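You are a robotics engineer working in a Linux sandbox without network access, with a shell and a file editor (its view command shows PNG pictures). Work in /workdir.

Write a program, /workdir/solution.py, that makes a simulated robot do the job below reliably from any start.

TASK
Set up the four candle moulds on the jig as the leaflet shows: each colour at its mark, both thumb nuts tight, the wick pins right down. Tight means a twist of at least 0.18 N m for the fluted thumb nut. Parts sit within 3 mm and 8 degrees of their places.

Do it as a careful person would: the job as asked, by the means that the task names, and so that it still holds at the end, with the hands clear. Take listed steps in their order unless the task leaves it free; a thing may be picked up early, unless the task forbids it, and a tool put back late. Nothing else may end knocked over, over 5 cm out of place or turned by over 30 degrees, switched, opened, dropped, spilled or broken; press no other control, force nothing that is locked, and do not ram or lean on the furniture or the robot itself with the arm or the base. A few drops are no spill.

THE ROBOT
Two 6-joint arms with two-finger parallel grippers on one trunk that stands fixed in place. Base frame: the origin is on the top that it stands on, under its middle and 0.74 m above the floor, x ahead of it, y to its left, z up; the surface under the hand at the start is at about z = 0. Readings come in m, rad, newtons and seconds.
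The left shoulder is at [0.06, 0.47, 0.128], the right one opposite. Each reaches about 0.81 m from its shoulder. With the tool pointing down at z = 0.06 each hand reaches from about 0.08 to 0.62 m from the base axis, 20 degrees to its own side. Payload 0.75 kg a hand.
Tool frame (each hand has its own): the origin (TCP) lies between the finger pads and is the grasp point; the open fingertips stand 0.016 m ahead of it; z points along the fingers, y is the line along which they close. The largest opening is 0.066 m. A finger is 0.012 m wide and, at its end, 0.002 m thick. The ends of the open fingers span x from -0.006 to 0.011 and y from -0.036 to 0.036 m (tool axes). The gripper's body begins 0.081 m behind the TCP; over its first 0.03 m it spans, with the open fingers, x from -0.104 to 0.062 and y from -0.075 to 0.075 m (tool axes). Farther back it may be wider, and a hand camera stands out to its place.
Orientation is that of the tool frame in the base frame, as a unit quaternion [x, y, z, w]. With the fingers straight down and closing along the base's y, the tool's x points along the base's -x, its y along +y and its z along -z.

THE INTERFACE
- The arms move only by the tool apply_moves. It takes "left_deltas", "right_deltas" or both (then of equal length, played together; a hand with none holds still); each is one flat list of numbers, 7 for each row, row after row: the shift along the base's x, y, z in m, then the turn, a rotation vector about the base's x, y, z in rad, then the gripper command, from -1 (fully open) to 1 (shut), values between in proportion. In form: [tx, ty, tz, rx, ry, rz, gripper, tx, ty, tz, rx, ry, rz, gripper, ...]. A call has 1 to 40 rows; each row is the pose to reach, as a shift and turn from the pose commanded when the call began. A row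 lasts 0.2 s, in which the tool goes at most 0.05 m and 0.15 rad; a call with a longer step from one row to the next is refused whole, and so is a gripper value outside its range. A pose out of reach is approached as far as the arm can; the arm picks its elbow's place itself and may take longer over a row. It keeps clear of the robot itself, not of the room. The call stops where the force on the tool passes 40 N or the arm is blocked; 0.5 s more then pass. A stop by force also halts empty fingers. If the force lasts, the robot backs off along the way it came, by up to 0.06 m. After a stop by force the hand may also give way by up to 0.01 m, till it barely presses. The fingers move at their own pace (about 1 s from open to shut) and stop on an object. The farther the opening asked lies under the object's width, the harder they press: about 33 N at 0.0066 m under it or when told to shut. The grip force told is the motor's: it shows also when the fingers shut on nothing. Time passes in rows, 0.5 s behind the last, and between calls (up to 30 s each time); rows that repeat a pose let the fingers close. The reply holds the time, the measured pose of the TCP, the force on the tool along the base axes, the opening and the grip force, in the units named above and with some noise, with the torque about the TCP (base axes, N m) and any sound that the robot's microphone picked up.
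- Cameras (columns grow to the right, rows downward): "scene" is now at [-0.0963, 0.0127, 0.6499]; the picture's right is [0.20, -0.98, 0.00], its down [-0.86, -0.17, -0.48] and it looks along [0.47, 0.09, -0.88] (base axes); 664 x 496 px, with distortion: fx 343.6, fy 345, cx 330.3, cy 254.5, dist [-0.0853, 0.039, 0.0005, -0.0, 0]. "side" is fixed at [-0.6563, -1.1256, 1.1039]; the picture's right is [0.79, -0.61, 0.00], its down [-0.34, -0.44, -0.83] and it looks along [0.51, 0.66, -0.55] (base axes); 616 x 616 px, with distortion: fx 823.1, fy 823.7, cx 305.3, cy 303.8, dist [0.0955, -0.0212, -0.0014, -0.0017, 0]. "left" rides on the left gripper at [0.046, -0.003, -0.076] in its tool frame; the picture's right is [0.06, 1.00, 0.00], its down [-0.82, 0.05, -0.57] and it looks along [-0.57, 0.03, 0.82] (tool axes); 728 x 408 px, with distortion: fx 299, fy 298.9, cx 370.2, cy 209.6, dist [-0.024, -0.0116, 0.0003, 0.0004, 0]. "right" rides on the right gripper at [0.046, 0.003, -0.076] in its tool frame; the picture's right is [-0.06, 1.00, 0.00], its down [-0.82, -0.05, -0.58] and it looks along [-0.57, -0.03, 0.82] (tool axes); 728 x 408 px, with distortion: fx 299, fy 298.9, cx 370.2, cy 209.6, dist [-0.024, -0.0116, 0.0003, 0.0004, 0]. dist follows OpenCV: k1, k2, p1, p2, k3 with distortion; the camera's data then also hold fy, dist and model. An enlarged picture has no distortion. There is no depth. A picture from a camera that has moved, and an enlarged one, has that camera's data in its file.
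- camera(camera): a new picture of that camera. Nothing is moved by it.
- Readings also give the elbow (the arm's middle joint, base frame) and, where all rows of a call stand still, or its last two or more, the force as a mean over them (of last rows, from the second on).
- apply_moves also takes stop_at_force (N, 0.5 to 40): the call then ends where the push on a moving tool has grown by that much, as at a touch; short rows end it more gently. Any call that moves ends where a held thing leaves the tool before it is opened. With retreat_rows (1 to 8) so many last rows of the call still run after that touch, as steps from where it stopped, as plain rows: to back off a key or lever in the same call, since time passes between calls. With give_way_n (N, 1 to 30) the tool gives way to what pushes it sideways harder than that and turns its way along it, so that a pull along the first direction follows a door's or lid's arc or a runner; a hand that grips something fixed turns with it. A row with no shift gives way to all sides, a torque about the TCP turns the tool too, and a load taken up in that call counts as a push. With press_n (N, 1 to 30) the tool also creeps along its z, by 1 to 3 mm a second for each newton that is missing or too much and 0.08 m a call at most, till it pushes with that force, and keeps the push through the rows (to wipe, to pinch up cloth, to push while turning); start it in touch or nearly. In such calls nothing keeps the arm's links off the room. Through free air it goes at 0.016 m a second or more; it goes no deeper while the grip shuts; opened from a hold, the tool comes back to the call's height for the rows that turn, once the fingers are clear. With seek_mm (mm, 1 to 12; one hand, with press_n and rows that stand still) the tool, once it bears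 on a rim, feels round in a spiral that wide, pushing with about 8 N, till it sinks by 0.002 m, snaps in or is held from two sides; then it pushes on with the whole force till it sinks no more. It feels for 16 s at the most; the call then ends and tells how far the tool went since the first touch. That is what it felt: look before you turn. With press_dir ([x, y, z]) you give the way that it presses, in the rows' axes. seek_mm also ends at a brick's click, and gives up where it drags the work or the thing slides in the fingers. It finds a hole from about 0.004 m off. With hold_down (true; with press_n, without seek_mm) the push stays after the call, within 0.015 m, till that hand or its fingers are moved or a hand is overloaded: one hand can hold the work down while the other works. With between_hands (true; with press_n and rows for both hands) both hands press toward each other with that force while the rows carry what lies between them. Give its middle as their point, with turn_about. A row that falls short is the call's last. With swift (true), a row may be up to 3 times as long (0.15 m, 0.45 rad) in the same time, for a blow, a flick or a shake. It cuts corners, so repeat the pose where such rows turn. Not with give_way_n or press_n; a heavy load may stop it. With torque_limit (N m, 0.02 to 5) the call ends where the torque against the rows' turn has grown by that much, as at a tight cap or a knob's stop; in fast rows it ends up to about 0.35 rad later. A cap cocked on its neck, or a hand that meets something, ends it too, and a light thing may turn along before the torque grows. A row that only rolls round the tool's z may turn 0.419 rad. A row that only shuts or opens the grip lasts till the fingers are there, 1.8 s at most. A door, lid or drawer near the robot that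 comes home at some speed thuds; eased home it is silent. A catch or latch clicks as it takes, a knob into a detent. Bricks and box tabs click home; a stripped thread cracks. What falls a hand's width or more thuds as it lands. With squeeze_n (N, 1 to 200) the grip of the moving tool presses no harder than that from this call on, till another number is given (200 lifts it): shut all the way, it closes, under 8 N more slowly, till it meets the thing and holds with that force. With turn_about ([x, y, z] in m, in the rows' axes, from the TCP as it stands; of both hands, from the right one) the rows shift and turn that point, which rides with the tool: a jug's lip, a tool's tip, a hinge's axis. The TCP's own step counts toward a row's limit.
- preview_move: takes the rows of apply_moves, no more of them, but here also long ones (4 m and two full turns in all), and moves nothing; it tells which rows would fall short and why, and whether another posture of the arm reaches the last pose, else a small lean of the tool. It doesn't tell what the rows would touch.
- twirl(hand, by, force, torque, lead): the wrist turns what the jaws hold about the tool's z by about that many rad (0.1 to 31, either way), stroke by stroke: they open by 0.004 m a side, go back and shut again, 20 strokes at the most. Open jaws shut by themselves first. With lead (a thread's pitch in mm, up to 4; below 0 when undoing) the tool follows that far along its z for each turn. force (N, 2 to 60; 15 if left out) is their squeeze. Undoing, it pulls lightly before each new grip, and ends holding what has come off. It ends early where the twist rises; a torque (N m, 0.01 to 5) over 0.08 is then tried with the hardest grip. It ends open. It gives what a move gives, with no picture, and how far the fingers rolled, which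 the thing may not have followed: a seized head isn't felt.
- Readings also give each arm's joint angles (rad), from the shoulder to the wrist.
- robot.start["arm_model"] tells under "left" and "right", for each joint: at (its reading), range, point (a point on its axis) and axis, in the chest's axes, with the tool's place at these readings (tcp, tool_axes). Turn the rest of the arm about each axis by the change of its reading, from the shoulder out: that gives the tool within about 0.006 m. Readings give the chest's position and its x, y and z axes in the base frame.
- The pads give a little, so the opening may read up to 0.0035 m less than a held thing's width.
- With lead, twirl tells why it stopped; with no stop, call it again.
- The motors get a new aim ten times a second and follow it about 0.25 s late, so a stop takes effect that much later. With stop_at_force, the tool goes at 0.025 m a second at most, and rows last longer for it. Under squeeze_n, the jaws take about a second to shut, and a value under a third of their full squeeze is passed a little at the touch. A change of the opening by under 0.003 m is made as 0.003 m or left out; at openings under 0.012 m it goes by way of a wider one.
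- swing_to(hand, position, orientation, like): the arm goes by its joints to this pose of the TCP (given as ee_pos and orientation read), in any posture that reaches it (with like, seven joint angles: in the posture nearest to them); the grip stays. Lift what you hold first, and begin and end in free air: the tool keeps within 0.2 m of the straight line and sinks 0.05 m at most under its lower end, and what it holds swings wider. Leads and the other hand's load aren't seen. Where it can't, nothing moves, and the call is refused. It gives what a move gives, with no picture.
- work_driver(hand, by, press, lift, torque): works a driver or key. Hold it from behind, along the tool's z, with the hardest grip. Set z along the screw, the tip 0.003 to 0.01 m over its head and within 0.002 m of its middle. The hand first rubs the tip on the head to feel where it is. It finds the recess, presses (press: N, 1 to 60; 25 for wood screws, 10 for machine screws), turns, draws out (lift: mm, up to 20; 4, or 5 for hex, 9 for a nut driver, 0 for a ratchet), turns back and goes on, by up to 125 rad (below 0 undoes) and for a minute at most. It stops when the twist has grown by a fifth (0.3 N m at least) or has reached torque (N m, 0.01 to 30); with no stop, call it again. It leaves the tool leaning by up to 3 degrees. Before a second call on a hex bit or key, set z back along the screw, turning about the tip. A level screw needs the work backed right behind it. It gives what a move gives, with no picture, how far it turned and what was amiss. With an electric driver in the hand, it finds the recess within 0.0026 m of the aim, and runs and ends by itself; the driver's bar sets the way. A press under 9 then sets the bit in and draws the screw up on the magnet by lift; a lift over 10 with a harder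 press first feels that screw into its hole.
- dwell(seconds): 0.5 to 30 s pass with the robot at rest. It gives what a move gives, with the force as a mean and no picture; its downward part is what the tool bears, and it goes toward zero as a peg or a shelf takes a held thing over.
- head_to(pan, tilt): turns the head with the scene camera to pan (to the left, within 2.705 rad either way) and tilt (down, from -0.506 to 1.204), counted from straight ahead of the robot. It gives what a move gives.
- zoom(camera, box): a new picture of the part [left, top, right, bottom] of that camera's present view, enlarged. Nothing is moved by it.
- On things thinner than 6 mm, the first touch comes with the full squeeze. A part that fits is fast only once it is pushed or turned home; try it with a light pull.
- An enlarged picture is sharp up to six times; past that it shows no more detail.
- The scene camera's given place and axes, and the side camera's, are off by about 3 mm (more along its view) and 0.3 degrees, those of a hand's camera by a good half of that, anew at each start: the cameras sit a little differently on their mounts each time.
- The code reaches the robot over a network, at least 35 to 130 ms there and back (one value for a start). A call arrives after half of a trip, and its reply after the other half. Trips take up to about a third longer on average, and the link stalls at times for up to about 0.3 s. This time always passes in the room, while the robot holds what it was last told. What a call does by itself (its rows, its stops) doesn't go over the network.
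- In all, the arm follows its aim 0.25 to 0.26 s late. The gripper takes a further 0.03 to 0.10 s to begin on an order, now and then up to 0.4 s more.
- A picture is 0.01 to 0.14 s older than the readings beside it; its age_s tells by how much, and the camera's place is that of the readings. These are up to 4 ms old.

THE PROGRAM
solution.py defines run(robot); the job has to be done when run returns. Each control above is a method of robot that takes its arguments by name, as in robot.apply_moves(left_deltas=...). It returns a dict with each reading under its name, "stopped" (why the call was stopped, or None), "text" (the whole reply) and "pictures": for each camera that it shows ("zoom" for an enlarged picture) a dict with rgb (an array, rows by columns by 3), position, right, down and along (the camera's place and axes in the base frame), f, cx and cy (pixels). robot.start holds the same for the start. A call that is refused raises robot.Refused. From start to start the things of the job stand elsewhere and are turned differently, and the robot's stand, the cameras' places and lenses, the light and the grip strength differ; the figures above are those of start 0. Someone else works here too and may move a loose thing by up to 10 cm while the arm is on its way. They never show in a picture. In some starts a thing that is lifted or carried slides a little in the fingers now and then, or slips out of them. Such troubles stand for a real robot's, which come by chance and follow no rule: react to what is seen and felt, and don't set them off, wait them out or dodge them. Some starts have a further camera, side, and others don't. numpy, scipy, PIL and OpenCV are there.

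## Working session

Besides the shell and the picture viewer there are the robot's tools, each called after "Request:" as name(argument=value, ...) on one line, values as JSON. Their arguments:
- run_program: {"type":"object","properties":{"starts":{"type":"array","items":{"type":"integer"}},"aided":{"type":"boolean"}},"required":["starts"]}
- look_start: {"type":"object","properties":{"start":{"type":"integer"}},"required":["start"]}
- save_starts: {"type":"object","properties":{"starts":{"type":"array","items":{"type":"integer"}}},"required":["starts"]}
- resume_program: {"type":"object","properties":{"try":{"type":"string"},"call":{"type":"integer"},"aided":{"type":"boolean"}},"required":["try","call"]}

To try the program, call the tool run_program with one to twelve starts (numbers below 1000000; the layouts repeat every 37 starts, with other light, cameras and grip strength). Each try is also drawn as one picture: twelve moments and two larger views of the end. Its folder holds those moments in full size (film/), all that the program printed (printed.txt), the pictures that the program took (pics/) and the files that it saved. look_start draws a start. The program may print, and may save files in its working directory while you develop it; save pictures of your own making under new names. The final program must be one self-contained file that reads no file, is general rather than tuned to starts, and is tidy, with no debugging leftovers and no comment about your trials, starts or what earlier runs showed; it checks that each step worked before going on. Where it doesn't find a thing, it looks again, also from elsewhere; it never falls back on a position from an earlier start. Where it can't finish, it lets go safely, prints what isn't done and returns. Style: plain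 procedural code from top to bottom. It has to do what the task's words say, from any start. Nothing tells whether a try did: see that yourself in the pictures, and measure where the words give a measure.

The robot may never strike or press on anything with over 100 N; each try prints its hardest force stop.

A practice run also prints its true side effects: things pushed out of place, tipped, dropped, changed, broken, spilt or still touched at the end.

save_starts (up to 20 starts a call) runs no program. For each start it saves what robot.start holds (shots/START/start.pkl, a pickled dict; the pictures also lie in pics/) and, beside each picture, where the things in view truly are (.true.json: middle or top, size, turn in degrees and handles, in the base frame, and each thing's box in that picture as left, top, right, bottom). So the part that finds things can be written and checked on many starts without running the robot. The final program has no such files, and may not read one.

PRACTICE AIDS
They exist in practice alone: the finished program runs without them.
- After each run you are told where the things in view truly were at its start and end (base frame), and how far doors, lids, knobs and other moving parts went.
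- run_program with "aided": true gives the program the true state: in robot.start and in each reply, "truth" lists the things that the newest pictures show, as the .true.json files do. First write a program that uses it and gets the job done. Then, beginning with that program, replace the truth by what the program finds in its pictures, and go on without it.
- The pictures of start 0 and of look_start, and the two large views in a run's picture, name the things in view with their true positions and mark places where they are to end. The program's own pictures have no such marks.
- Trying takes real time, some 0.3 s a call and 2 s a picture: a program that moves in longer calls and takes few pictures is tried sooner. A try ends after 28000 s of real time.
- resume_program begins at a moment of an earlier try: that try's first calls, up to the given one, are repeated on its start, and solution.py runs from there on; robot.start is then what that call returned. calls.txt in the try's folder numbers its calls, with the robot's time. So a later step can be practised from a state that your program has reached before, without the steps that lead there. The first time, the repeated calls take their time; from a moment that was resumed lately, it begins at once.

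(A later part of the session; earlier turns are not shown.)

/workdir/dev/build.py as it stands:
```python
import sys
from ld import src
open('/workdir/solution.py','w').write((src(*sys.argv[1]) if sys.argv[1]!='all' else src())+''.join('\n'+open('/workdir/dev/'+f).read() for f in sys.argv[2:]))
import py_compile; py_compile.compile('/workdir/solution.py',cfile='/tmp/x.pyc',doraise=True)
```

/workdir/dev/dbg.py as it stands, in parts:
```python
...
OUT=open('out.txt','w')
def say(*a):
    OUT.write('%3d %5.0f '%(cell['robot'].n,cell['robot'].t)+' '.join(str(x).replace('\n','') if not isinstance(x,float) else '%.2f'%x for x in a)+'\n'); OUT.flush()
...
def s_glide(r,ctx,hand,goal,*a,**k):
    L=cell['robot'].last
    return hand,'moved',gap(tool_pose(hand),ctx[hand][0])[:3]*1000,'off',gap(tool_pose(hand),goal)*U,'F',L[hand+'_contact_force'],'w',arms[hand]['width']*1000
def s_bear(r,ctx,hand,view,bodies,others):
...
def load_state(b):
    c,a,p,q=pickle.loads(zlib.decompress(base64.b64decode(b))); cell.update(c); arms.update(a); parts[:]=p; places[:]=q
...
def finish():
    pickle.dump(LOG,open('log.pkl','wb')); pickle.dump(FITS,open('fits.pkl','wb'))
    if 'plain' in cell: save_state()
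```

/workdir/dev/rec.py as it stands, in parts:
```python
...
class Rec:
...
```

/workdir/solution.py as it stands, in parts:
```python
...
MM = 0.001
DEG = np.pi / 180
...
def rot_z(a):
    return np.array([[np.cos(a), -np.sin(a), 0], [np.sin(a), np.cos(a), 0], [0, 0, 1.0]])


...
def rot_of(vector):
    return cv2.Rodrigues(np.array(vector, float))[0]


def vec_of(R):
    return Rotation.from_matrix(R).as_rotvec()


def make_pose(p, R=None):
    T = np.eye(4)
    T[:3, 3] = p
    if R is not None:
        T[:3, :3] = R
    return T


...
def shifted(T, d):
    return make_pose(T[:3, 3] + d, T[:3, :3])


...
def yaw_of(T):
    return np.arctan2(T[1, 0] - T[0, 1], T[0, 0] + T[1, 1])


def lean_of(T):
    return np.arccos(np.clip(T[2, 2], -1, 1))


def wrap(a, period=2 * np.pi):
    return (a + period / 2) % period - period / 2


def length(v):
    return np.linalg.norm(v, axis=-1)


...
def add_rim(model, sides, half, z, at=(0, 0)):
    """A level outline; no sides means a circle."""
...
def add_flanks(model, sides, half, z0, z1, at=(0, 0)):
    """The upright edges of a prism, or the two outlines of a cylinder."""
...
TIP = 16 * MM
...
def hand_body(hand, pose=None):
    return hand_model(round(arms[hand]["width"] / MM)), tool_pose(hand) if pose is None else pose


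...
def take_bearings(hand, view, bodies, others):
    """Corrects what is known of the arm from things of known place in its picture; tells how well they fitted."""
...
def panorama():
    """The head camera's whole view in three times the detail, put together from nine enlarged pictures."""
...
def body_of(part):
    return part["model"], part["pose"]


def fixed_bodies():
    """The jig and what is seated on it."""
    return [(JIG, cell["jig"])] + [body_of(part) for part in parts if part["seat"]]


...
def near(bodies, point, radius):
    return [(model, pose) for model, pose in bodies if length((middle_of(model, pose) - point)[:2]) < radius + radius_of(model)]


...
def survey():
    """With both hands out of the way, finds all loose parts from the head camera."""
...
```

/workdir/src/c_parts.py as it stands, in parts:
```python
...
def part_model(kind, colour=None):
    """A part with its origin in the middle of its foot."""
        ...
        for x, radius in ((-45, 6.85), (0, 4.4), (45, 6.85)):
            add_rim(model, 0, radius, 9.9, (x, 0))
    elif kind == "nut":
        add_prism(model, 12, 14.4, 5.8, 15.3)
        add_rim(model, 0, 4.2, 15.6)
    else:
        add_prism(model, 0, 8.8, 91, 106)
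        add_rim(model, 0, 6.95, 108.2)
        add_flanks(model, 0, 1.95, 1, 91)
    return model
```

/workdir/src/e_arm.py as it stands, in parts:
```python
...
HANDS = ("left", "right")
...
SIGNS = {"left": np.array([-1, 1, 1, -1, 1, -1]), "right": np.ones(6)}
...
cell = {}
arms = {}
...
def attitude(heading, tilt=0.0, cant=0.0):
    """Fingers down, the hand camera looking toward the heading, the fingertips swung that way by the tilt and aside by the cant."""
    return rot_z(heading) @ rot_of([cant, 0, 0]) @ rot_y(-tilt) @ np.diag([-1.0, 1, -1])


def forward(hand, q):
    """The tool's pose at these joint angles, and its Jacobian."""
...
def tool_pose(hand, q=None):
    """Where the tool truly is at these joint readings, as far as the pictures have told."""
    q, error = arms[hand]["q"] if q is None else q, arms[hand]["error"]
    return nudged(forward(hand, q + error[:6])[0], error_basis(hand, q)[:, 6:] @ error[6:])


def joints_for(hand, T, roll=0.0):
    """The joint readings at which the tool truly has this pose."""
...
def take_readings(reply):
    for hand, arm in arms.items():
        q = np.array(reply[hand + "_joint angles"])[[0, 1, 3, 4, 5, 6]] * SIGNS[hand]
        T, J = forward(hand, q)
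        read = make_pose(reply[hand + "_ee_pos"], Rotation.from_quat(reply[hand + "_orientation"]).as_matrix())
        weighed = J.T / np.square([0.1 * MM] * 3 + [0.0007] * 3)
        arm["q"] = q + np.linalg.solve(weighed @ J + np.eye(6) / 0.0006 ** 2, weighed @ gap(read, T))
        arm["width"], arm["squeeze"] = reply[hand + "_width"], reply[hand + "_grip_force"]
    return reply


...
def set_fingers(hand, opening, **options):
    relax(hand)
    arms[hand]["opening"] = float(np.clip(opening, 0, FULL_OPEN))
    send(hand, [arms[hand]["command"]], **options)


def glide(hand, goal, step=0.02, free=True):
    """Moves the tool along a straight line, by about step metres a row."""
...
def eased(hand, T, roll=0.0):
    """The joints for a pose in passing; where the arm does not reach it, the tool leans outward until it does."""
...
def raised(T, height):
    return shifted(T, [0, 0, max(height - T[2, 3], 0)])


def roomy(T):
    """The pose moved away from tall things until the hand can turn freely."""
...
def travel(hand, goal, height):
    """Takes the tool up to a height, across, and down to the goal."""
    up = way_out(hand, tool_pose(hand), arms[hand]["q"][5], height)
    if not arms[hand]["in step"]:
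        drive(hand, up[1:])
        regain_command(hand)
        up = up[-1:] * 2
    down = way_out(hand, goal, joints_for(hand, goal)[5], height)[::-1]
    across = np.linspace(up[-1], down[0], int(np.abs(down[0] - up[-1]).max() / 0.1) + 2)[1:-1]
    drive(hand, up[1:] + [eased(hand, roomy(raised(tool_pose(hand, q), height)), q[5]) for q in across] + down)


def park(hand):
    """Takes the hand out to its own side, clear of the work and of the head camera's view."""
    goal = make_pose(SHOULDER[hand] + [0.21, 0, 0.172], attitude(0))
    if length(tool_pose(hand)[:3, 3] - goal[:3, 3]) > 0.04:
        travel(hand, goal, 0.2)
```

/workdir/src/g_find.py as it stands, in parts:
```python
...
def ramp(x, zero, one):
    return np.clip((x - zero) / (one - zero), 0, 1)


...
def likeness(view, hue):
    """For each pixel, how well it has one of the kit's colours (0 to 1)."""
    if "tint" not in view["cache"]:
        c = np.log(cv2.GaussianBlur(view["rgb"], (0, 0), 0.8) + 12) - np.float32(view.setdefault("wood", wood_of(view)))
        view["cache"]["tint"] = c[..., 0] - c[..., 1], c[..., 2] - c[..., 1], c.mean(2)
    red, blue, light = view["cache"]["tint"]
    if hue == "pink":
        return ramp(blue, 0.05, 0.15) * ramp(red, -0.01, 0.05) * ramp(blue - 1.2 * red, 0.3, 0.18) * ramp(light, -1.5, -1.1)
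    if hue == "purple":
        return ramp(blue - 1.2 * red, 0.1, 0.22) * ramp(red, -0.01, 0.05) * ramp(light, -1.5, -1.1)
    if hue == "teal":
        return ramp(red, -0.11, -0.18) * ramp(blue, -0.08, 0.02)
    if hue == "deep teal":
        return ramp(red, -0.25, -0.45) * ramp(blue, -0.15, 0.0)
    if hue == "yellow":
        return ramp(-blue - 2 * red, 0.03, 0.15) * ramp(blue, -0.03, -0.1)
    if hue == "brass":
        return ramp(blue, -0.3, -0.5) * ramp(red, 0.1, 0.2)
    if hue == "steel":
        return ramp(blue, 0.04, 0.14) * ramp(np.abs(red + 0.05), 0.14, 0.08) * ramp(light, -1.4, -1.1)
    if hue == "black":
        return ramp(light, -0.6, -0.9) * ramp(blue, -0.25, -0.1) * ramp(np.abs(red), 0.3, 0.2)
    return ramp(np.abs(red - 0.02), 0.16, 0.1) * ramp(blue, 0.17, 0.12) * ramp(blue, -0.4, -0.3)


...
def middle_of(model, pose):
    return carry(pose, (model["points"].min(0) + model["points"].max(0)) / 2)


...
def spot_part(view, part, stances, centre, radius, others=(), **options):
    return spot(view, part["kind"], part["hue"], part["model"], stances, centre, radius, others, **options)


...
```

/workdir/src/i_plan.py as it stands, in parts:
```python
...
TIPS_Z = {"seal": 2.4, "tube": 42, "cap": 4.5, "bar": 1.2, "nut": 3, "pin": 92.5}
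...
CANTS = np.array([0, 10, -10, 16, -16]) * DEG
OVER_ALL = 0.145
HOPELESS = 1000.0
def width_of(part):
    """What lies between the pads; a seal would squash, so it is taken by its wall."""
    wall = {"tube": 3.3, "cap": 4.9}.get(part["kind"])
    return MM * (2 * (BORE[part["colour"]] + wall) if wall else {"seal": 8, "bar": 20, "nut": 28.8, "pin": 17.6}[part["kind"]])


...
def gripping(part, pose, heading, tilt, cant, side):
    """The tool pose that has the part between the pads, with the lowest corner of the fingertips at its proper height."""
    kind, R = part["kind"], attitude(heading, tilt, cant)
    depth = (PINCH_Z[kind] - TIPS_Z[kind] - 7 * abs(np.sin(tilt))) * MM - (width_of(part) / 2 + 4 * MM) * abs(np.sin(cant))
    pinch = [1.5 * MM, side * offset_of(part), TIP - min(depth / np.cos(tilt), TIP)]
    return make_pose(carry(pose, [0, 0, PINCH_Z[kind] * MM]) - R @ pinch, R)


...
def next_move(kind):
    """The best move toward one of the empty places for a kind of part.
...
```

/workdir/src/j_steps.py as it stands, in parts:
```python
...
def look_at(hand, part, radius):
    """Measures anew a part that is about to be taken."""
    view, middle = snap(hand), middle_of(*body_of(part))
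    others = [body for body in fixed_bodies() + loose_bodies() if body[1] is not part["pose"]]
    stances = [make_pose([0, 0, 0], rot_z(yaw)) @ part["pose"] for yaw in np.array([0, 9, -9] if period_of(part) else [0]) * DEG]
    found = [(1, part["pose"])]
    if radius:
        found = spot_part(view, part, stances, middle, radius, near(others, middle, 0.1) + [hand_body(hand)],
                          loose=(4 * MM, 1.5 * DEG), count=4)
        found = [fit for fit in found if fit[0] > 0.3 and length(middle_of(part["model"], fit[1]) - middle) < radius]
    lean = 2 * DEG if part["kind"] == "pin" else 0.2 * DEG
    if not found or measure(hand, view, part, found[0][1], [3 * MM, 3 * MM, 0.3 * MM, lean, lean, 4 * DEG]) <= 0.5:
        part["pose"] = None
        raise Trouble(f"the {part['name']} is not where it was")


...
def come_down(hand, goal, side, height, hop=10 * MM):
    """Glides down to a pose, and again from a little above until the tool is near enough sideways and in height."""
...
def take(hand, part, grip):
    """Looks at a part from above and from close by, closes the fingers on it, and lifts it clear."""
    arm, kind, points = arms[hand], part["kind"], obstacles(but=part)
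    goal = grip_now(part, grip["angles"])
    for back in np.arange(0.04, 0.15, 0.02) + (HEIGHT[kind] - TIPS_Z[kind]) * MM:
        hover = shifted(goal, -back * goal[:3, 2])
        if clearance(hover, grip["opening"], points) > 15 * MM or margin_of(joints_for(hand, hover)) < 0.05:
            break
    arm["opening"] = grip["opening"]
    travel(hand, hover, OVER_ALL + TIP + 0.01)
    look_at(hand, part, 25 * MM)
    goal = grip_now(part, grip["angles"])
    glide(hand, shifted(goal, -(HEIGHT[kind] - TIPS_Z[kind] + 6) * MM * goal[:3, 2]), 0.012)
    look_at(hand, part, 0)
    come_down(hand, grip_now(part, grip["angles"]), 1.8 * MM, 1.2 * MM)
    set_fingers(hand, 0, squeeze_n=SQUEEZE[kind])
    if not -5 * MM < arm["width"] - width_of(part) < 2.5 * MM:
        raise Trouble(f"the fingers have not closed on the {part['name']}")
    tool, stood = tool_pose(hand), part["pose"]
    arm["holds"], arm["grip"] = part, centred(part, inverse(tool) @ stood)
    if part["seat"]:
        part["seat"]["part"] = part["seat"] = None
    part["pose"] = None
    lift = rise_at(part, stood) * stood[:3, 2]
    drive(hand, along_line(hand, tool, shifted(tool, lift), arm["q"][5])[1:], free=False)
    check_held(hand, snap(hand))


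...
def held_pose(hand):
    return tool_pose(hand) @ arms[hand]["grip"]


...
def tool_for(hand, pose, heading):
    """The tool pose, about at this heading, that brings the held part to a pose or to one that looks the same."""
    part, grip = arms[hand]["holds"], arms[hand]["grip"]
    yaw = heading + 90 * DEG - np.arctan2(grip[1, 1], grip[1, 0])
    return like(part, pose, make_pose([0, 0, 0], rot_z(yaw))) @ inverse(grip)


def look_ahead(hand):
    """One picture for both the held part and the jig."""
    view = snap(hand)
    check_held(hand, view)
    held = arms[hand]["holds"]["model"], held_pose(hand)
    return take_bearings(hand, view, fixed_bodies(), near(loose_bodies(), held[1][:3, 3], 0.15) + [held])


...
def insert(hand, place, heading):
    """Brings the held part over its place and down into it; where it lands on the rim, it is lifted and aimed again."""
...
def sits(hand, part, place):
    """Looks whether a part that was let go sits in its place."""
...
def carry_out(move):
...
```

```bash
cd /workdir/src; python3 - <<'EOF'
import re
def sub(f,a,b,n=1):
    s=open(f).read(); assert s.count(a)>=1,(f,a); open(f,'w').write(s.replace(a,b) if n==0 else s.replace(a,b,n))
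sub('c_parts.py','''        add_flanks(model, 0, 1.95, 1, 91)
''','''        add_flanks(model, 0, 1.95, 1, 91)
        add_rim(model, 0, 1.6, 0.3)
''')
sub('e_arm.py','''    drive(hand, up[1:] + [eased(hand, roomy(raised(tool_pose(hand, q), height)), q[5]) for q in across] + down)''',
'''    across = [eased(hand, roomy(raised(tool_pose(hand, q), height)), q[5]) for q in across]
    drive(hand, up[1:] + up[-1:] + across + down[:1] + down)''')
sub('g_find.py','ramp(np.abs(red + 0.05), 0.14, 0.08)','ramp(np.abs(red + 0.42 * blue), 0.14, 0.08)')
sub('i_plan.py','OVER_ALL = 0.145','OVER_ALL = 0.16')
sub('i_plan.py','pinch = [1.5 * MM, side','pinch = [0 if kind == "nut" else 1.5 * MM, side')
sub('j_steps.py','OVER_ALL + TIP + 0.01','OVER_ALL + TIP')
sub('j_steps.py','''    found = [(1, part["pose"])]
    if radius:
        found = spot_part(view, part, stances, middle, radius, near(others, middle, 0.1) + [hand_body(hand)],
                          loose=(4 * MM, 1.5 * DEG), count=4)
        found = [fit for fit in found if fit[0] > 0.3 and length(middle_of(part["model"], fit[1]) - middle) < radius]
''','''    found = [(1, part["pose"])]
    if radius:
        found = spot_part(view, part, stances, middle, radius, near(others, middle, 0.1) + [hand_body(hand)],
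                          loose=(4 * MM, 1.5 * DEG), count=4)
        found = [fit for fit in found if fit[0] > 0.2 and length(middle_of(part["model"], fit[1]) - middle) < radius]
''')
EOF
cd ../dev; cat > e8.py <<'EOF'
PITCH = 1.25 * MM
def on_stud(hand, place, z, heading):
    return make_pose([*place["pose"][:2, 3], z + TIPS_Z["nut"] * MM + TIP], attitude(heading))
def heading_of(T): return np.arctan2(-T[1, 0], -T[0, 0])
def twist_now(hand): return cell['robot'].last[hand+'_torque'][2]
def roll(hand, place, z, turn, lead, **options):
    arm=arms[hand]; h0=heading_of(tool_pose(hand)); path=[arm['q']]
    for a in np.linspace(0, turn, int(abs(turn)/0.12)+2)[1:]:
        path.append(joints_for(hand, on_stud(hand, place, z-lead*a/2/np.pi, h0-a), path[-1][5]))
    global send
    _send=send
    def s2(h,c): _send(h,c,**options)
    send=s2
    try: drive(hand, path[1:], free=False); st=False
    except Trouble as t: st=True; say('   stop',t)
    finally: send=_send
    L=cell['robot'].last
    say('roll',float(turn),'q5',float(arm['q'][5]),'T',L[hand+'_torque'],'F',L[hand+'_contact_force'],'w',arm['width']*1000,'N',arm['squeeze'],'off',(tool_pose(hand)[:3,3]-on_stud(hand,place,z,0)[:3,3])*1000,tool_pose(hand)[:2,2]*57.3,L.get('heard'))
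    return st
def find_nut(hand, part, place):
    view=snap(hand); z=part['pose'][2,3]
    take_bearings(hand, view, fixed_bodies(), [body_of(part)])
    best=(0,part['pose'])
    for dz in (0,-2,2,-4):
        for yaw in (0,10,20):
            g=make_pose([*place['pose'][:2,3],z+dz*MM],rot_z(yaw*DEG))
            m,sh,cov=fit_edges([view],[(part['model'],g)],[.5*MM,.5*MM,3*MM,1*DEG,1*DEG,8*DEG],[hand_body(hand)],middle_of(part['model'],g),(4,3,2,2))
            if sh>best[0]: best=(sh,m@g)
    part['pose']=best[1]; say('nut',float(best[0]),(best[1][:3,3]-place['pose'][:3,3])*1000,'yaw',float(wrap(yaw_of(best[1]),30*DEG)/DEG),'lean',float(lean_of(best[1])/DEG))
def screw_down(hand,place):
    arm=arms[hand]; part=arm['holds']
    glide(hand,shifted(tool_for(hand,place['pose'],heading_of(tool_pose(hand))),[0,0,5*MM]),3*MM,free=False)
    look_ahead(hand)
    part['pose'],arm['holds']=held_pose(hand),None
    set_fingers(hand,40*MM); find_nut(hand,part,place)
    for stroke in range(10):
        z=part['pose'][2,3]
        roll(hand,place,z+3*MM,-2.6-arm['q'][5],0); find_nut(hand,part,place); z=part['pose'][2,3]
        h=heading_of(tool_pose(hand)); h+=wrap(yaw_of(part['pose'])-h,30*DEG)
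        come_down(hand,on_stud(hand,place,z,h),1.2*MM,1.5*MM,5*MM)
        set_fingers(hand,0,squeeze_n=15)
        stopped=False
        while arm['q'][5]<2.7 and not stopped:
            turn=min(1.4,2.8-arm['q'][5])
            stopped=roll(hand,place,z-(2*MM if stroke==0 else 0),turn,PITCH,torque_limit=0.15); z-=PITCH*turn/2/np.pi
        if stopped:
            set_fingers(hand,0,squeeze_n=30)
            for k in range(25):
                c=arm['command'].copy(); c[5]+=0.02; send(hand,[c,c]); L=cell['robot'].last
                say('  tighten',float(arm['q'][5]*100),float((c[5]-arm['q'][5])*100),L[hand+'_torque'],arm['width']*1000,L.get('heard'))
                if abs(L[hand+'_torque'][2])>0.33 or c[5]>2.95: break
        part['pose']=shifted(part['pose'],[0,0,z-part['pose'][2,3]])
        set_fingers(hand,40*MM); find_nut(hand,part,place)
        if stopped and abs(L[hand+'_torque'][2])>0.33: break
    glide(hand,shifted(tool_pose(hand),[0,0,0.025]),8*MM,free=False)
def run(robot):
    robot=cell['robot']=Rec(robot); robot.n=N0; load_state(STATE); cell['robot']=robot
    for p in parts: p['model']=part_model(p['kind'],p['colour'])
    try: body(robot)
    except Exception as e: OUT.write(traceback.format_exc()); OUT.flush(); print(repr(e)[:150])
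    finish()
def body(robot):
    place=[p for p in places if p['name']=='left nut'][0]; part=arms['left']['holds']
    screw_down('left',place); sits('left',part,place); part['seat'],place['part']=place,part
    troubles=0
    for kind in ('nut','pin'):
        while any(p['kind']==kind and p['part'] is None for p in places):
            move=next_move(kind); assert move['cost']<HOPELESS
            try: carry_out(move)
            except Trouble as t:
                troubles+=1; print(robot.n,str(t)[:90]); say('TROUBLE',t); assert troubles<3
                h=move['hand']; a=arms[h]
                if a['holds'] and a['width']>width_of(a['holds'])-0.005: raise
                if 'does not sit' in str(t):
                    move['part']['seat'],move['to']['part']=move['to'],move['part']; continue
                a['holds']=None; set_fingers(h,move['take']['opening']); survey()
    for h in HANDS: park(h)
    panorama()
    print('done',robot.n,robot.t)
EOF
cat > mkstate.py <<'EOF'
import sys,base64
run,n=sys.argv[1],int(sys.argv[2])
open('/workdir/dev/st.py','w').write('N0=%d\nSTATE=%r\n'%(n,base64.b64encode(open(f'/workdir/runs/{run}/state_{n}.bin','rb').read()).decode()))
EOF
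python3 mkstate.py 013_start10 405; ls -la st.py; python3 build.py all rec.py dbg.py st.py e8.py
cat > fake.py <<'EOF'
# dry run of solution.py with a kinematic robot and blind stubs, to catch slips of the pen
import sys,os,numpy as np
os.makedirs('/tmp/dry',exist_ok=True); os.chdir('/tmp/dry')
exec(open('/workdir/solution.py').read())
class Fake:
    class Refused(Exception): pass
    start={}
    def __init__(s): s.cmd={}; s.t=0; s.w={h:0.066 for h in HANDS}; s.q={}; s.rolled=0
    def reply(s,stopped=None,tz=0):
        r={'t':s.t,'stopped':stopped,'text':''}
        for h in HANDS:
            q=s.q.get(h,arms[h]['q']); T=forward(h,q)[0]
            r.update({h+'_joint angles':np.insert(q*SIGNS[h],2,0).tolist(),h+'_ee_pos':T[:3,3].tolist(),h+'_orientation':Rotation.from_matrix(T[:3,:3]).as_quat().tolist(),h+'_width':s.w[h],h+'_grip_force':0.,h+'_contact_force':[0,0,0],h+'_torque':[0,0,tz]})
        return r
    def apply_moves(s,left_deltas=None,right_deltas=None,**k):
        h='left' if left_deltas else 'right'; rows=np.array(left_deltas or right_deltas).reshape(-1,7); assert len(rows)<=40
        st=np.diff(np.vstack([np.zeros(6),rows[:,:6]]),axis=0); assert length(st[:,:3]).max()<0.05
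        R=[np.eye(3)]+[rot_of(r[3:6]) for r in rows]; assert max(length(vec_of(a@b.T)) for a,b in zip(R,R[1:]))<(0.419 if k.get('roll') else 0.15)
        s.t+=0.2*len(rows)+.5; s.q[h]=WANT.get(h,arms[h]['q']); s.w[h]=max((1-rows[-1,6])*0.033,HOLD[0] if rows[-1,6]>0.99 else 0)
        if 'torque_limit' in k:
            s.rolled+=1
            if s.rolled%9==0: return s.reply('torque',-0.2)
        return s.reply(None,-0.5 if s.rolled%9==0 else 0)
    def swing_to(s,**k): return s.reply()
    def head_to(s,**k): return s.reply()
    def dwell(s,**k): return s.reply()
WANT={}; HOLD=[0.0286]
_drive=drive
def drive(hand,path,*a,**k): WANT[hand]=path[-1]; return _drive(hand,path,*a,**k)
_take=take
def take(hand,part,grip): HOLD[0]=width_of(part); return _take(hand,part,grip)
snap=lambda h:None; look_at=lambda *a,**k:None; check_held=lambda *a,**k:.9; take_bearings=lambda *a,**k:.9; sits=lambda *a,**k:True; panorama=lambda:None; find_fingers=lambda *a:True
fit_edges=lambda *a,**k:(np.eye(4),.9,np.eye(6)*1e-6)
run(Fake()); OUT.close(); os.system('tail -n 12 out.txt | cut -c1-200')
EOF
python3 fake.py
```

```text
-rw-r--r-- 1 agent agent 84040 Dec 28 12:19 st.py
597   357 set_fingers right 0.00 w 17.60 N 0.00 moved [0. 0. 0. 0. 0. 0.]
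602   373 travel right [290.34  68.61 238.02] off [ 0. -0.  0.  0. -0.  0.] q [1.06 0.46 0.97 0.31 1.22 2.54]
602   373 look_ahead purple pin held off [  0.  -0. 109.   0.  -0.  -0.]
603   374 glide right moved [-0.  0. -9.] off [ 0. -0.  0.  0. -0.  0.] F [0, 0, 0] w 17.60
603   374 look_ahead purple pin held off [  0.  -0. 100.   0.  -0.  -0.]
604   376 glide right moved [ -0.   0. -18.] off [ 0. -0.  0.  0. -0.  0.] F [0, 0, 0] w 17.60
605   380 glide right moved [ -0.  -0. -88.] off [ 0. -0.  0.  0.  0.  0.] F [0, 0, 0] w 17.60
605   380 look_ahead purple pin held off [ 0. -0. -6.  0.  0.  0.]
606   381 relax right moved [ 0. -0. -0. -0. -0.  0.]
607   381 set_fingers right 29.60 w 29.60 N 0.00 moved [ 0. -0. -0. -0. -0.  0.]
608   383 glide right moved [ 0.  -0.  27.5] off [ 0. -0.  0.  0.  0.  0.] F [0, 0, 0] w 29.60
611   391 travel right [ 270. -470.  300.] off [ 0.  0.  0. -0.  0.  0.] q [-0.04 -0.46  1.78  0.04  1.83 -0.1 ]
done 611 390.9999999999995
```

Request:
resume_program(try="013_start10", call=405)

```text
start 10: the program ran to its end; ended at 1249 s after 382 calls; force stops 0; side effects: none; picture: runs/014_start10/film.png
truly, at the start (base frame, m): round mould seal middle [0.11, -0.061, 0.004], turned 161.0 degrees; round mould tube middle [0.513, 0.143, 0.035], turned 95.0 degrees; round centring cap middle [0.153, 0.598, 0.012], turned 4.0 degrees; wick pin middle [0.426, -0.051, 0.058], turned -90.0 degrees; square mould seal middle [0.528, -0.243, 0.004], turned -164.0 degrees; square mould tube middle [0.529, 0.508, 0.035], turned -147.0 degrees; square centring cap middle [0.491, 0.375, 0.012], turned -168.0 degrees; wick pin middle [0.426, -0.091, 0.058], turned -90.0 degrees; hexagonal mould seal middle [0.306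, 0.673, 0.004], turned 117.0 degrees; hexagonal mould tube middle [0.382, 0.525, 0.035], turned 41.0 degrees; hexagonal centring cap middle [0.238, -0.087, 0.012], turned 179.0 degrees; wick pin middle [0.426, -0.131, 0.058], turned -90.0 degrees; octagonal mould seal middle [0.325, 0.42, 0.004], turned -164.0 degrees; octagonal mould tube middle [0.405, 0.344, 0.035], turned 37.0 degrees; octagonal centring cap middle [0.151, 0.083, 0.012], turned 18.0 degrees; wick pin middle [0.426, -0.171, 0.058], turned -90.0 degrees
truly, at the end (base frame, m): round mould seal middle [0.289, 0.328, 0.02], turned 131.0 degrees; round mould tube middle [0.29, 0.327, 0.059], turned -162.0 degrees; round centring cap middle [0.291, 0.328, 0.1], turned -94.0 degrees; wick pin middle [0.291, 0.328, 0.076], turned 75.0 degrees; square mould seal middle [0.29, 0.238, 0.02], turned 90.0 degrees; square mould tube middle [0.29, 0.238, 0.059], turned 90.0 degrees; square centring cap middle [0.291, 0.237, 0.099], turned 0.0 degrees; wick pin middle [0.426, -0.091, 0.058], turned -90.0 degrees; hexagonal mould seal middle [0.29, 0.162, 0.02], turned 31.0 degrees; hexagonal mould tube middle [0.29, 0.162, 0.059], turned -29.0 degrees; hexagonal centring cap middle [0.29, 0.162, 0.099], turned -149.0 degrees; wick pin middle [0.426, -0.131, 0.058], turned -90.0 degrees; octagonal mould seal middle [0.291, 0.072, 0.02], turned 0.0 degrees; octagonal mould tube middle [0.29, 0.072, 0.059], turned -45.0 degrees; octagonal centring cap middle [0.289, 0.071, 0.1], turned 45.0 degrees; wick pin middle [0.289, 0.072, 0.076], turned -135.0 degrees
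773 the pin is not where it was
TypeError("'NoneType' object is not subscriptable")
```

```bash
cd /workdir/runs; ls -d 014*; grep -v -e relax -e travel 014_start10/out.txt | sed 's/  */ /g' | cut -c1-190 | awk '$1<=530' | head -150
```

```text
014_start10
406 559 glide left moved [-0.68 0.55 -3.31] off [-0.89 0.55 3.24 -0.25 -0.01 -0.04] F [6.2, -3.8, 8.6] w 28.60
407 559 check_held left 0.82 change [ 0.36 -0.03 -0.07 0.2 0.51 0.11] foot [ 2.8 -0.07 19.49] axis [ -1.59 0.54 -57.28]
407 559 take_bearings left 0.89 [ 0.07 0.06 0.02 -0.02 -0.03 -0. ]
407 559 look_ahead left nut held off [-0.83 0.88 8.32 0.24 0.16 -0.15]
409 561 set_fingers left 40.00 w 39.60 N 0.00 moved [ 0.1 0.31 -0.01 0.04 -0.16 0.13]
410 561 take_bearings left 0.88 [-0.02 -0.1 -0.01 0.01 0.03 -0.03]
410 561 nut 0.93 [-0.77 0.48 7.71] yaw -0.26 lean 0.16
412 568 roll -3.50 q5 -2.61 T [0.04, 0.13, -0.01] F [7.9, -4.9, 1.1] w 39.60 N 0.10 off [-0.39 0.57 0.15] [0.35 0. ] None
413 568 take_bearings left 0.75 [-0.12 -0.4 0.02 -0.12 -0.04 0.06]
413 568 nut 0.94 [-0.59 0.17 7.84] yaw -0.14 lean 0.06
414 570 glide left moved [ 1.26 -0.62 -2.18] off [ 0.74 -0.45 0.85 -0.14 -0.31 0.17] F [-2.1, 1.8, 2.9] w 39.60
416 572 set_fingers left 0.00 w 28.60 N 13.50 moved [-0.67 -0.47 -0.09 -0.04 0.12 0.18]
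417 575 roll 1.40 q5 -1.38 T [-0.21, -0.2, 0.12] F [-3.2, 0.5, 7.7] w 28.60 N 14.30 off [-1.6 -0.99 -0.13] [-0.18 -0.44] None
418 578 roll 1.40 q5 0.01 T [-0.29, -0.19, 0.1] F [-10.2, 6.6, 0.2] w 28.60 N 14.00 off [-1.8 0.63 -0.09] [-0.42 0.01] None
419 581 roll 1.40 q5 1.40 T [-0.01, 0.07, 0.05] F [-10.9, 9.5, -0.3] w 28.60 N 13.60 off [-0.22 1.08 -0.28] [-0.03 0.24] None
420 584 roll 1.40 q5 2.80 T [0.22, 0.09, 0.0] F [6.5, -5.1, 7.0] w 28.60 N 14.10 off [ 0.37 -0.23 -0.09] [0.12 0.05] None
422 586 set_fingers left 40.00 w 39.60 N 0.00 moved [-0.13 0.07 -0.05 0.04 -0.04 -0.21]
423 586 take_bearings left 0.77 [ 0.7 0.38 0.23 0.13 0.26 -0.06]
423 586 nut 0.85 [0.04 0.36 7.58] yaw 12.20 lean 0.07
426 597 roll -5.40 q5 -2.59 T [-0.02, -0.1, -0.01] F [3.7, -2.7, -1.7] w 39.60 N 0.00 off [-0.48 0.14 -0.12] [ 0.3 -0.12] None
427 597 take_bearings left 0.80 [-0.61 -0.07 -0.12 -0.06 -0.23 0.15]
427 597 nut 0.92 [-0.53 0.15 6.73] yaw 11.55 lean 0.09
428 598 glide left moved [ 0.79 -0.08 -3.59] off [-0.31 -0.01 0.02 -0.02 0.05 0.1 ] F [-4.9, 2.5, 1.8] w 39.60
430 600 set_fingers left 0.00 w 28.60 N 12.80 moved [-0.07 -0.2 -0.27 0.02 0.03 -0.06]
431 603 roll 1.40 q5 -1.06 T [-0.17, -0.15, 0.08] F [1.5, -2.5, 0.2] w 28.60 N 13.10 off [-1.14 -0.02 -0.4 ] [-0.28 0.01] None
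432 606 roll 1.40 q5 0.33 T [-0.24, -0.21, 0.1] F [-9.5, 7.4, 1.0] w 28.60 N 13.00 off [-1.11 0.71 -0.29] [-0.28 0.22] None
433 610 roll 1.40 q5 1.73 T [0.26, 0.32, 0.05] F [2.3, 0.2, -0.2] w 28.60 N 13.10 off [-0.1 0.68 -0.34] [-0.03 0.21] None
434 613 roll 1.07 q5 2.80 T [0.33, 0.25, -0.01] F [8.7, -6.9, 2.8] w 28.60 N 13.10 off [ 0.05 0.26 -0.42] [-0.02 -0.01] None
436 615 set_fingers left 40.00 w 39.60 N 0.00 moved [ 0.21 0.3 0.13 0.07 -0.13 -0.04]
437 615 take_bearings left 0.75 [ 0.27 0.06 0.03 0.04 0.2 -0.2 ]
437 615 nut 0.88 [0.03 0.36 6.6 ] yaw 11.32 lean 0.04
440 626 roll -5.40 q5 -2.60 T [0.01, 0.07, -0.01] F [3.4, -2.0, -0.4] w 39.60 N 0.10 off [-0.59 0.29 0.02] [0.21 0. ] None
441 626 take_bearings left 0.77 [-0.3 -0.31 -0.14 -0.08 -0.27 0.15]
441 626 nut 0.92 [-0.53 0.12 5.8 ] yaw 10.39 lean 0.15
442 627 glide left moved [ 1.2 0.22 -2.86] off [ 0.31 0.21 0.82 -0.02 -0.11 0.33] F [1.0, -0.3, 5.5] w 39.60
444 630 set_fingers left 0.00 w 28.60 N 13.90 moved [-0.77 -0.59 -0.3 -0.14 0.24 -0.02]
445 633 roll 1.40 q5 -1.04 T [-0.09, -0.11, 0.06] F [-0.1, -1.2, 7.7] w 28.60 N 14.30 off [-0.99 -0.14 0.35] [-0.18 -0.16] None
446 636 roll 1.40 q5 0.36 T [-0.01, -0.04, 0.04] F [-6.8, 4.4, -0.2] w 28.60 N 13.50 off [-0.69 0.29 0.26] [-0.24 0.17] None
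447 639 roll 1.40 q5 1.76 T [0.29, 0.3, 0.06] F [3.1, -2.5, 3.1] w 28.60 N 13.80 off [-0.33 0.49 0.14] [-0.01 0.04] None
448 641 roll 1.04 q5 2.80 T [0.27, 0.24, 0.01] F [0.9, -1.5, 11.6] w 28.60 N 13.40 off [-0.1 0.19 0.22] [-0.09 -0.09] None
450 643 set_fingers left 40.00 w 39.60 N 0.10 moved [ 0.13 -0.02 -0.1 0.01 0.01 -0.23]
451 643 take_bearings left 0.76 [ 0.4 0.57 0.19 0.06 0.27 -0.06]
451 643 nut 0.88 [0.07 0.36 5.62] yaw 11.65 lean 0.03
454 654 roll -5.40 q5 -2.60 T [0.17, 0.1, -0.06] F [6.1, -5.7, 0.5] w 39.60 N 0.00 off [-0.28 0.11 -0.12] [ 0.3 -0.01] None
455 654 take_bearings left 0.80 [-0.48 -0.37 -0.05 -0.08 -0.19 0.17]
455 654 nut 0.90 [-0.54 0.07 4.75] yaw 10.54 lean 0.05
456 656 glide left moved [ 1.13 0.33 -3.56] off [ 0.38 0.07 0.13 -0.27 -0.21 0.17] F [0.9, -1.6, 6.4] w 39.60
458 658 set_fingers left 0.00 w 28.60 N 14.10 moved [-0.82 -0.48 -0.61 -0.07 0.23 -0.08]
459 662 roll 1.40 q5 -1.04 T [-0.13, -0.24, 0.1] F [-7.9, 3.8, -0.4] w 28.60 N 13.90 off [-1.07 -0.26 -0.6 ] [-0.51 0.25] None
460 666 roll 1.40 q5 0.36 T [0.06, 0.08, 0.07] F [2.3, -3.1, 2.6] w 28.60 N 13.90 off [-0.96 0.7 -0.48] [-0.04 -0. ] None
461 669 roll 1.40 q5 1.75 T [-0.11, 0.13, 0.1] F [-9.9, 8.0, 0.2] w 28.60 N 13.80 off [-0.11 0.66 -0.73] [-0.17 0.56] None
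462 672 roll 1.05 q5 2.80 T [0.38, 0.25, 0.01] F [6.2, -7.2, 3.5] w 28.60 N 14.00 off [ 0.14 0.1 -0.7 ] [-0.18 -0.09] None
464 674 set_fingers left 40.00 w 39.60 N 0.00 moved [ 0.15 0.13 0.1 0.13 -0.12 -0.02]
465 674 take_bearings left 0.75 [ 0.4 0.22 0.09 0.05 0.2 -0.24]
465 674 nut 0.86 [0.02 0.35 4.43] yaw 12.04 lean 0.12
468 685 roll -5.40 q5 -2.60 T [0.08, -0.03, -0.03] F [6.6, -5.3, 0.8] w 39.60 N 0.10 off [-0.35 -0.44 -0.63] [0.31 0.05] None
469 685 take_bearings left 0.78 [-0.27 -0.2 -0.04 -0.08 -0.28 0.12]
469 685 nut 0.89 [-0.58 0.2 3.5 ] yaw 11.66 lean 0.04
470 686 glide left moved [ 0.69 0.2 -2.86] off [ 0.07 -0.44 0.4 -0.21 0.09 -0.14] F [-0.6, -1.3, 5.1] w 39.60
472 688 set_fingers left 0.00 w 28.60 N 13.90 moved [-0.33 -0.41 -0.1 0.01 -0.03 -0.05]
473 692 roll 1.40 q5 -1.05 T [-0.16, -0.18, 0.1] F [2.0, -2.7, 2.3] w 28.60 N 13.80 off [-1.5 -0.38 -0.08] [-0.3 -0.08] None
474 695 roll 1.40 q5 0.34 T [-0.3, -0.21, 0.1] F [-10.4, 5.9, 0.1] w 28.60 N 13.60 off [-0.8 0.8 -0.31] [-0.31 0.11] None
475 699 roll 1.40 q5 1.74 T [0.33, 0.3, 0.02] F [0.1, -0.7, 2.0] w 28.60 N 13.30 off [ 0.15 0.75 -0.43] [0.07 0.25] None
476 701 roll 1.06 q5 2.80 T [0.34, 0.2, 0.02] F [8.5, -6.3, 3.3] w 28.60 N 12.90 off [ 0.2 0.18 -0.35] [ 0.13 -0.11] None
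478 703 set_fingers left 40.00 w 39.60 N 0.10 moved [ 0.33 0.37 0.01 0.07 -0.09 -0.33]
479 703 take_bearings left 0.75 [ 0.37 0.24 0.14 0.07 0.26 -0.11]
479 703 nut 0.82 [0.04 0.37 3.34] yaw 11.78 lean 0.06
482 714 roll -5.40 q5 -2.60 T [0.18, 0.11, -0.04] F [5.0, -3.7, -0.2] w 39.60 N 0.00 off [-0.23 -0.01 -0.58] [0.29 0.08] None
483 714 take_bearings left 0.79 [-0.64 -0.57 -0.29 0. -0.22 0.16]
483 714 nut 0.88 [-0.58 0. 2.62] yaw 11.27 lean 0.15
484 716 glide left moved [ 1.18 0.01 -2.68] off [ 0.31 -0.57 0.17 -0.24 -0.23 0.16] F [1.2, -1.5, 5.4] w 39.60
486 718 set_fingers left 0.00 w 28.60 N 13.90 moved [-0.7 -0.93 -0.78 -0.08 0.23 -0.11]
487 721 roll 1.40 q5 -1.05 T [-0.31, -0.14, 0.15] F [-8.3, 4.6, -6.1] w 28.60 N 14.30 off [-1.73 -0.57 -0.13] [-0.51 -0.09] None
488 724 roll 1.40 q5 0.34 T [-0.06, -0.12, 0.1] F [-4.5, 3.2, 0.4] w 28.50 N 14.10 off [-1.16 0.66 -0.34] [-0.19 0.22] None
489 728 roll 1.40 q5 1.74 T [0.19, 0.07, 0.0] F [-11.9, 9.9, 0.9] w 28.60 N 14.60 off [-0.15 0.25 -0.28] [-0.14 0.26] None
490 730 roll 1.06 q5 2.80 T [0.34, 0.21, 0.04] F [8.8, -6.5, 2.7] w 28.60 N 14.30 off [ 0.12 -0.17 -0.29] [-0.02 -0. ] None
492 732 set_fingers left 40.00 w 39.60 N 0.00 moved [ 0.11 0.07 0.06 0.09 -0.15 -0.07]
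493 732 take_bearings left 0.75 [ 0.52 0.58 0.24 -0.02 0.25 -0.18]
493 732 nut 0.82 [-0.01 0.44 2.16] yaw 12.01 lean 0.05
496 743 roll -5.40 q5 -2.60 T [0.14, 0.04, -0.03] F [4.3, -4.8, 0.5] w 39.60 N 0.10 off [-0.4 -0.04 -0.71] [0.25 0.09] None
497 743 take_bearings left 0.79 [-0.43 -0.49 -0.15 0.02 -0.3 0.23]
497 743 nut 0.89 [-0.54 -0.05 1.54] yaw 11.51 lean 0.07
498 744 glide left moved [ 1.82 0.38 -3.15] off [ 0.99 -0.15 -0.39 -0.21 -0.01 0.02] F [0.5, -2.5, 5.9] w 39.60
500 747 set_fingers left 0.00 w 28.60 N 13.40 moved [-1.08 -1.29 -0.17 -0.14 0.14 -0.03]
501 750 roll 1.40 q5 -1.05 T [-0.18, -0.17, 0.05] F [0.8, -2.5, -4.7] w 28.60 N 12.90 off [-1.83 -0.52 -0.56] [-0.48 -0.07] None
502 754 roll 1.40 q5 0.34 T [-0.29, -0.22, 0.1] F [-11.3, 7.3, 0.9] w 28.60 N 13.10 off [-1. 0.83 -0.24] [-0.34 0.11] None
503 758 roll 1.40 q5 1.74 T [0.09, -0.01, 0.03] F [-4.9, 3.4, 0.8] w 28.60 N 13.10 off [-0.04 0.62 -0.27] [0.09 0.27] None
504 760 roll 1.06 q5 2.80 T [0.31, 0.26, -0.02] F [5.6, -6.2, 8.3] w 28.60 N 12.80 off [ 0.09 -0.28 -0.25] [ 0.01 -0.1 ] None
506 762 set_fingers left 40.00 w 39.60 N 0.20 moved [-0.33 -0.4 0.03 0.14 -0.12 -0.09]
507 762 take_bearings left 0.74 [ 0.54 0.63 -0.07 -0.02 0.26 -0.2 ]
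507 762 nut 0.82 [0.03 0.32 1.18] yaw 11.87 lean 0.09
510 774 roll -5.40 q5 -2.59 T [0.11, 0.06, -0.05] F [3.9, -4.0, -0.3] w 39.60 N 0.10 off [-0.54 -0.04 -0.81] [0.2 0.06] None
511 774 take_bearings left 0.75 [-0.45 -0.33 0.05 -0.01 -0.18 0.17]
511 774 nut 0.85 [-0.5 0.14 0.52] yaw 10.44 lean 0.07
512 775 glide left moved [ 1.42 -0.25 -3.31] off [ 0.43 -0.61 -0.4 -0.03 -0.23 -0.01] F [1.6, -2.2, 5.5] w 39.60
514 777 set_fingers left 0.00 w 28.60 N 14.40 moved [-0.64 -0.47 0. -0.04 0.1 -0.13]
515 780 stop the left arm was stopped: stopped in row 11 (left hand): the torque grew by the amount asked; the commanded pose is now the measured one
515 780 roll 1.40 q5 -1.30 T [0.22, 0.14, -0.16] F [-1.9, 0.0, 0.2] w 27.10 N 13.20 off [-6.77 -4.24 -0.36] [-1.53 -0.72] None
517 782 set_fingers left 0.00 w 27.00 N 24.20 moved [-0.04 -0.13 0.14 0.24 -0.21 0.35]
518 783 tighten -129.70 1.83 [-0.16, -0.25, 0.09] 26.80 None
519 784 tighten -128.31 2.44 [-0.12, -0.19, 0.17] 26.80 None
520 785 tighten -126.67 2.81 [-0.08, -0.06, 0.2] 26.80 None
521 786 tighten -124.32 2.45 [-0.14, -0.09, 0.27] 26.70 None
522 787 tighten -121.07 1.21 [-0.12, -0.25, 0.0] 26.40 None
523 788 tighten -118.97 1.10 [-0.09, -0.14, 0.03] 26.10 None
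524 789 tighten -117.13 1.27 [-0.1, -0.17, 0.04] 25.80 None
525 790 tighten -115.42 1.56 [-0.08, -0.16, 0.03] 25.60 None
526 791 tighten -113.63 1.77 [-0.13, -0.15, 0.12] 25.30 None
527 792 tighten -112.29 2.42 [-0.2, 0.03, 0.24] 25.30 None
528 793 tighten -110.67 2.80 [-0.12, -0.07, 0.17] 25.20 None
529 794 tighten -107.55 1.69 [-0.04, 0.1, 0.13] 24.80 None
530 796 tighten -106.82 2.96 [-0.23, -0.03, 0.23] 24.80 None
```

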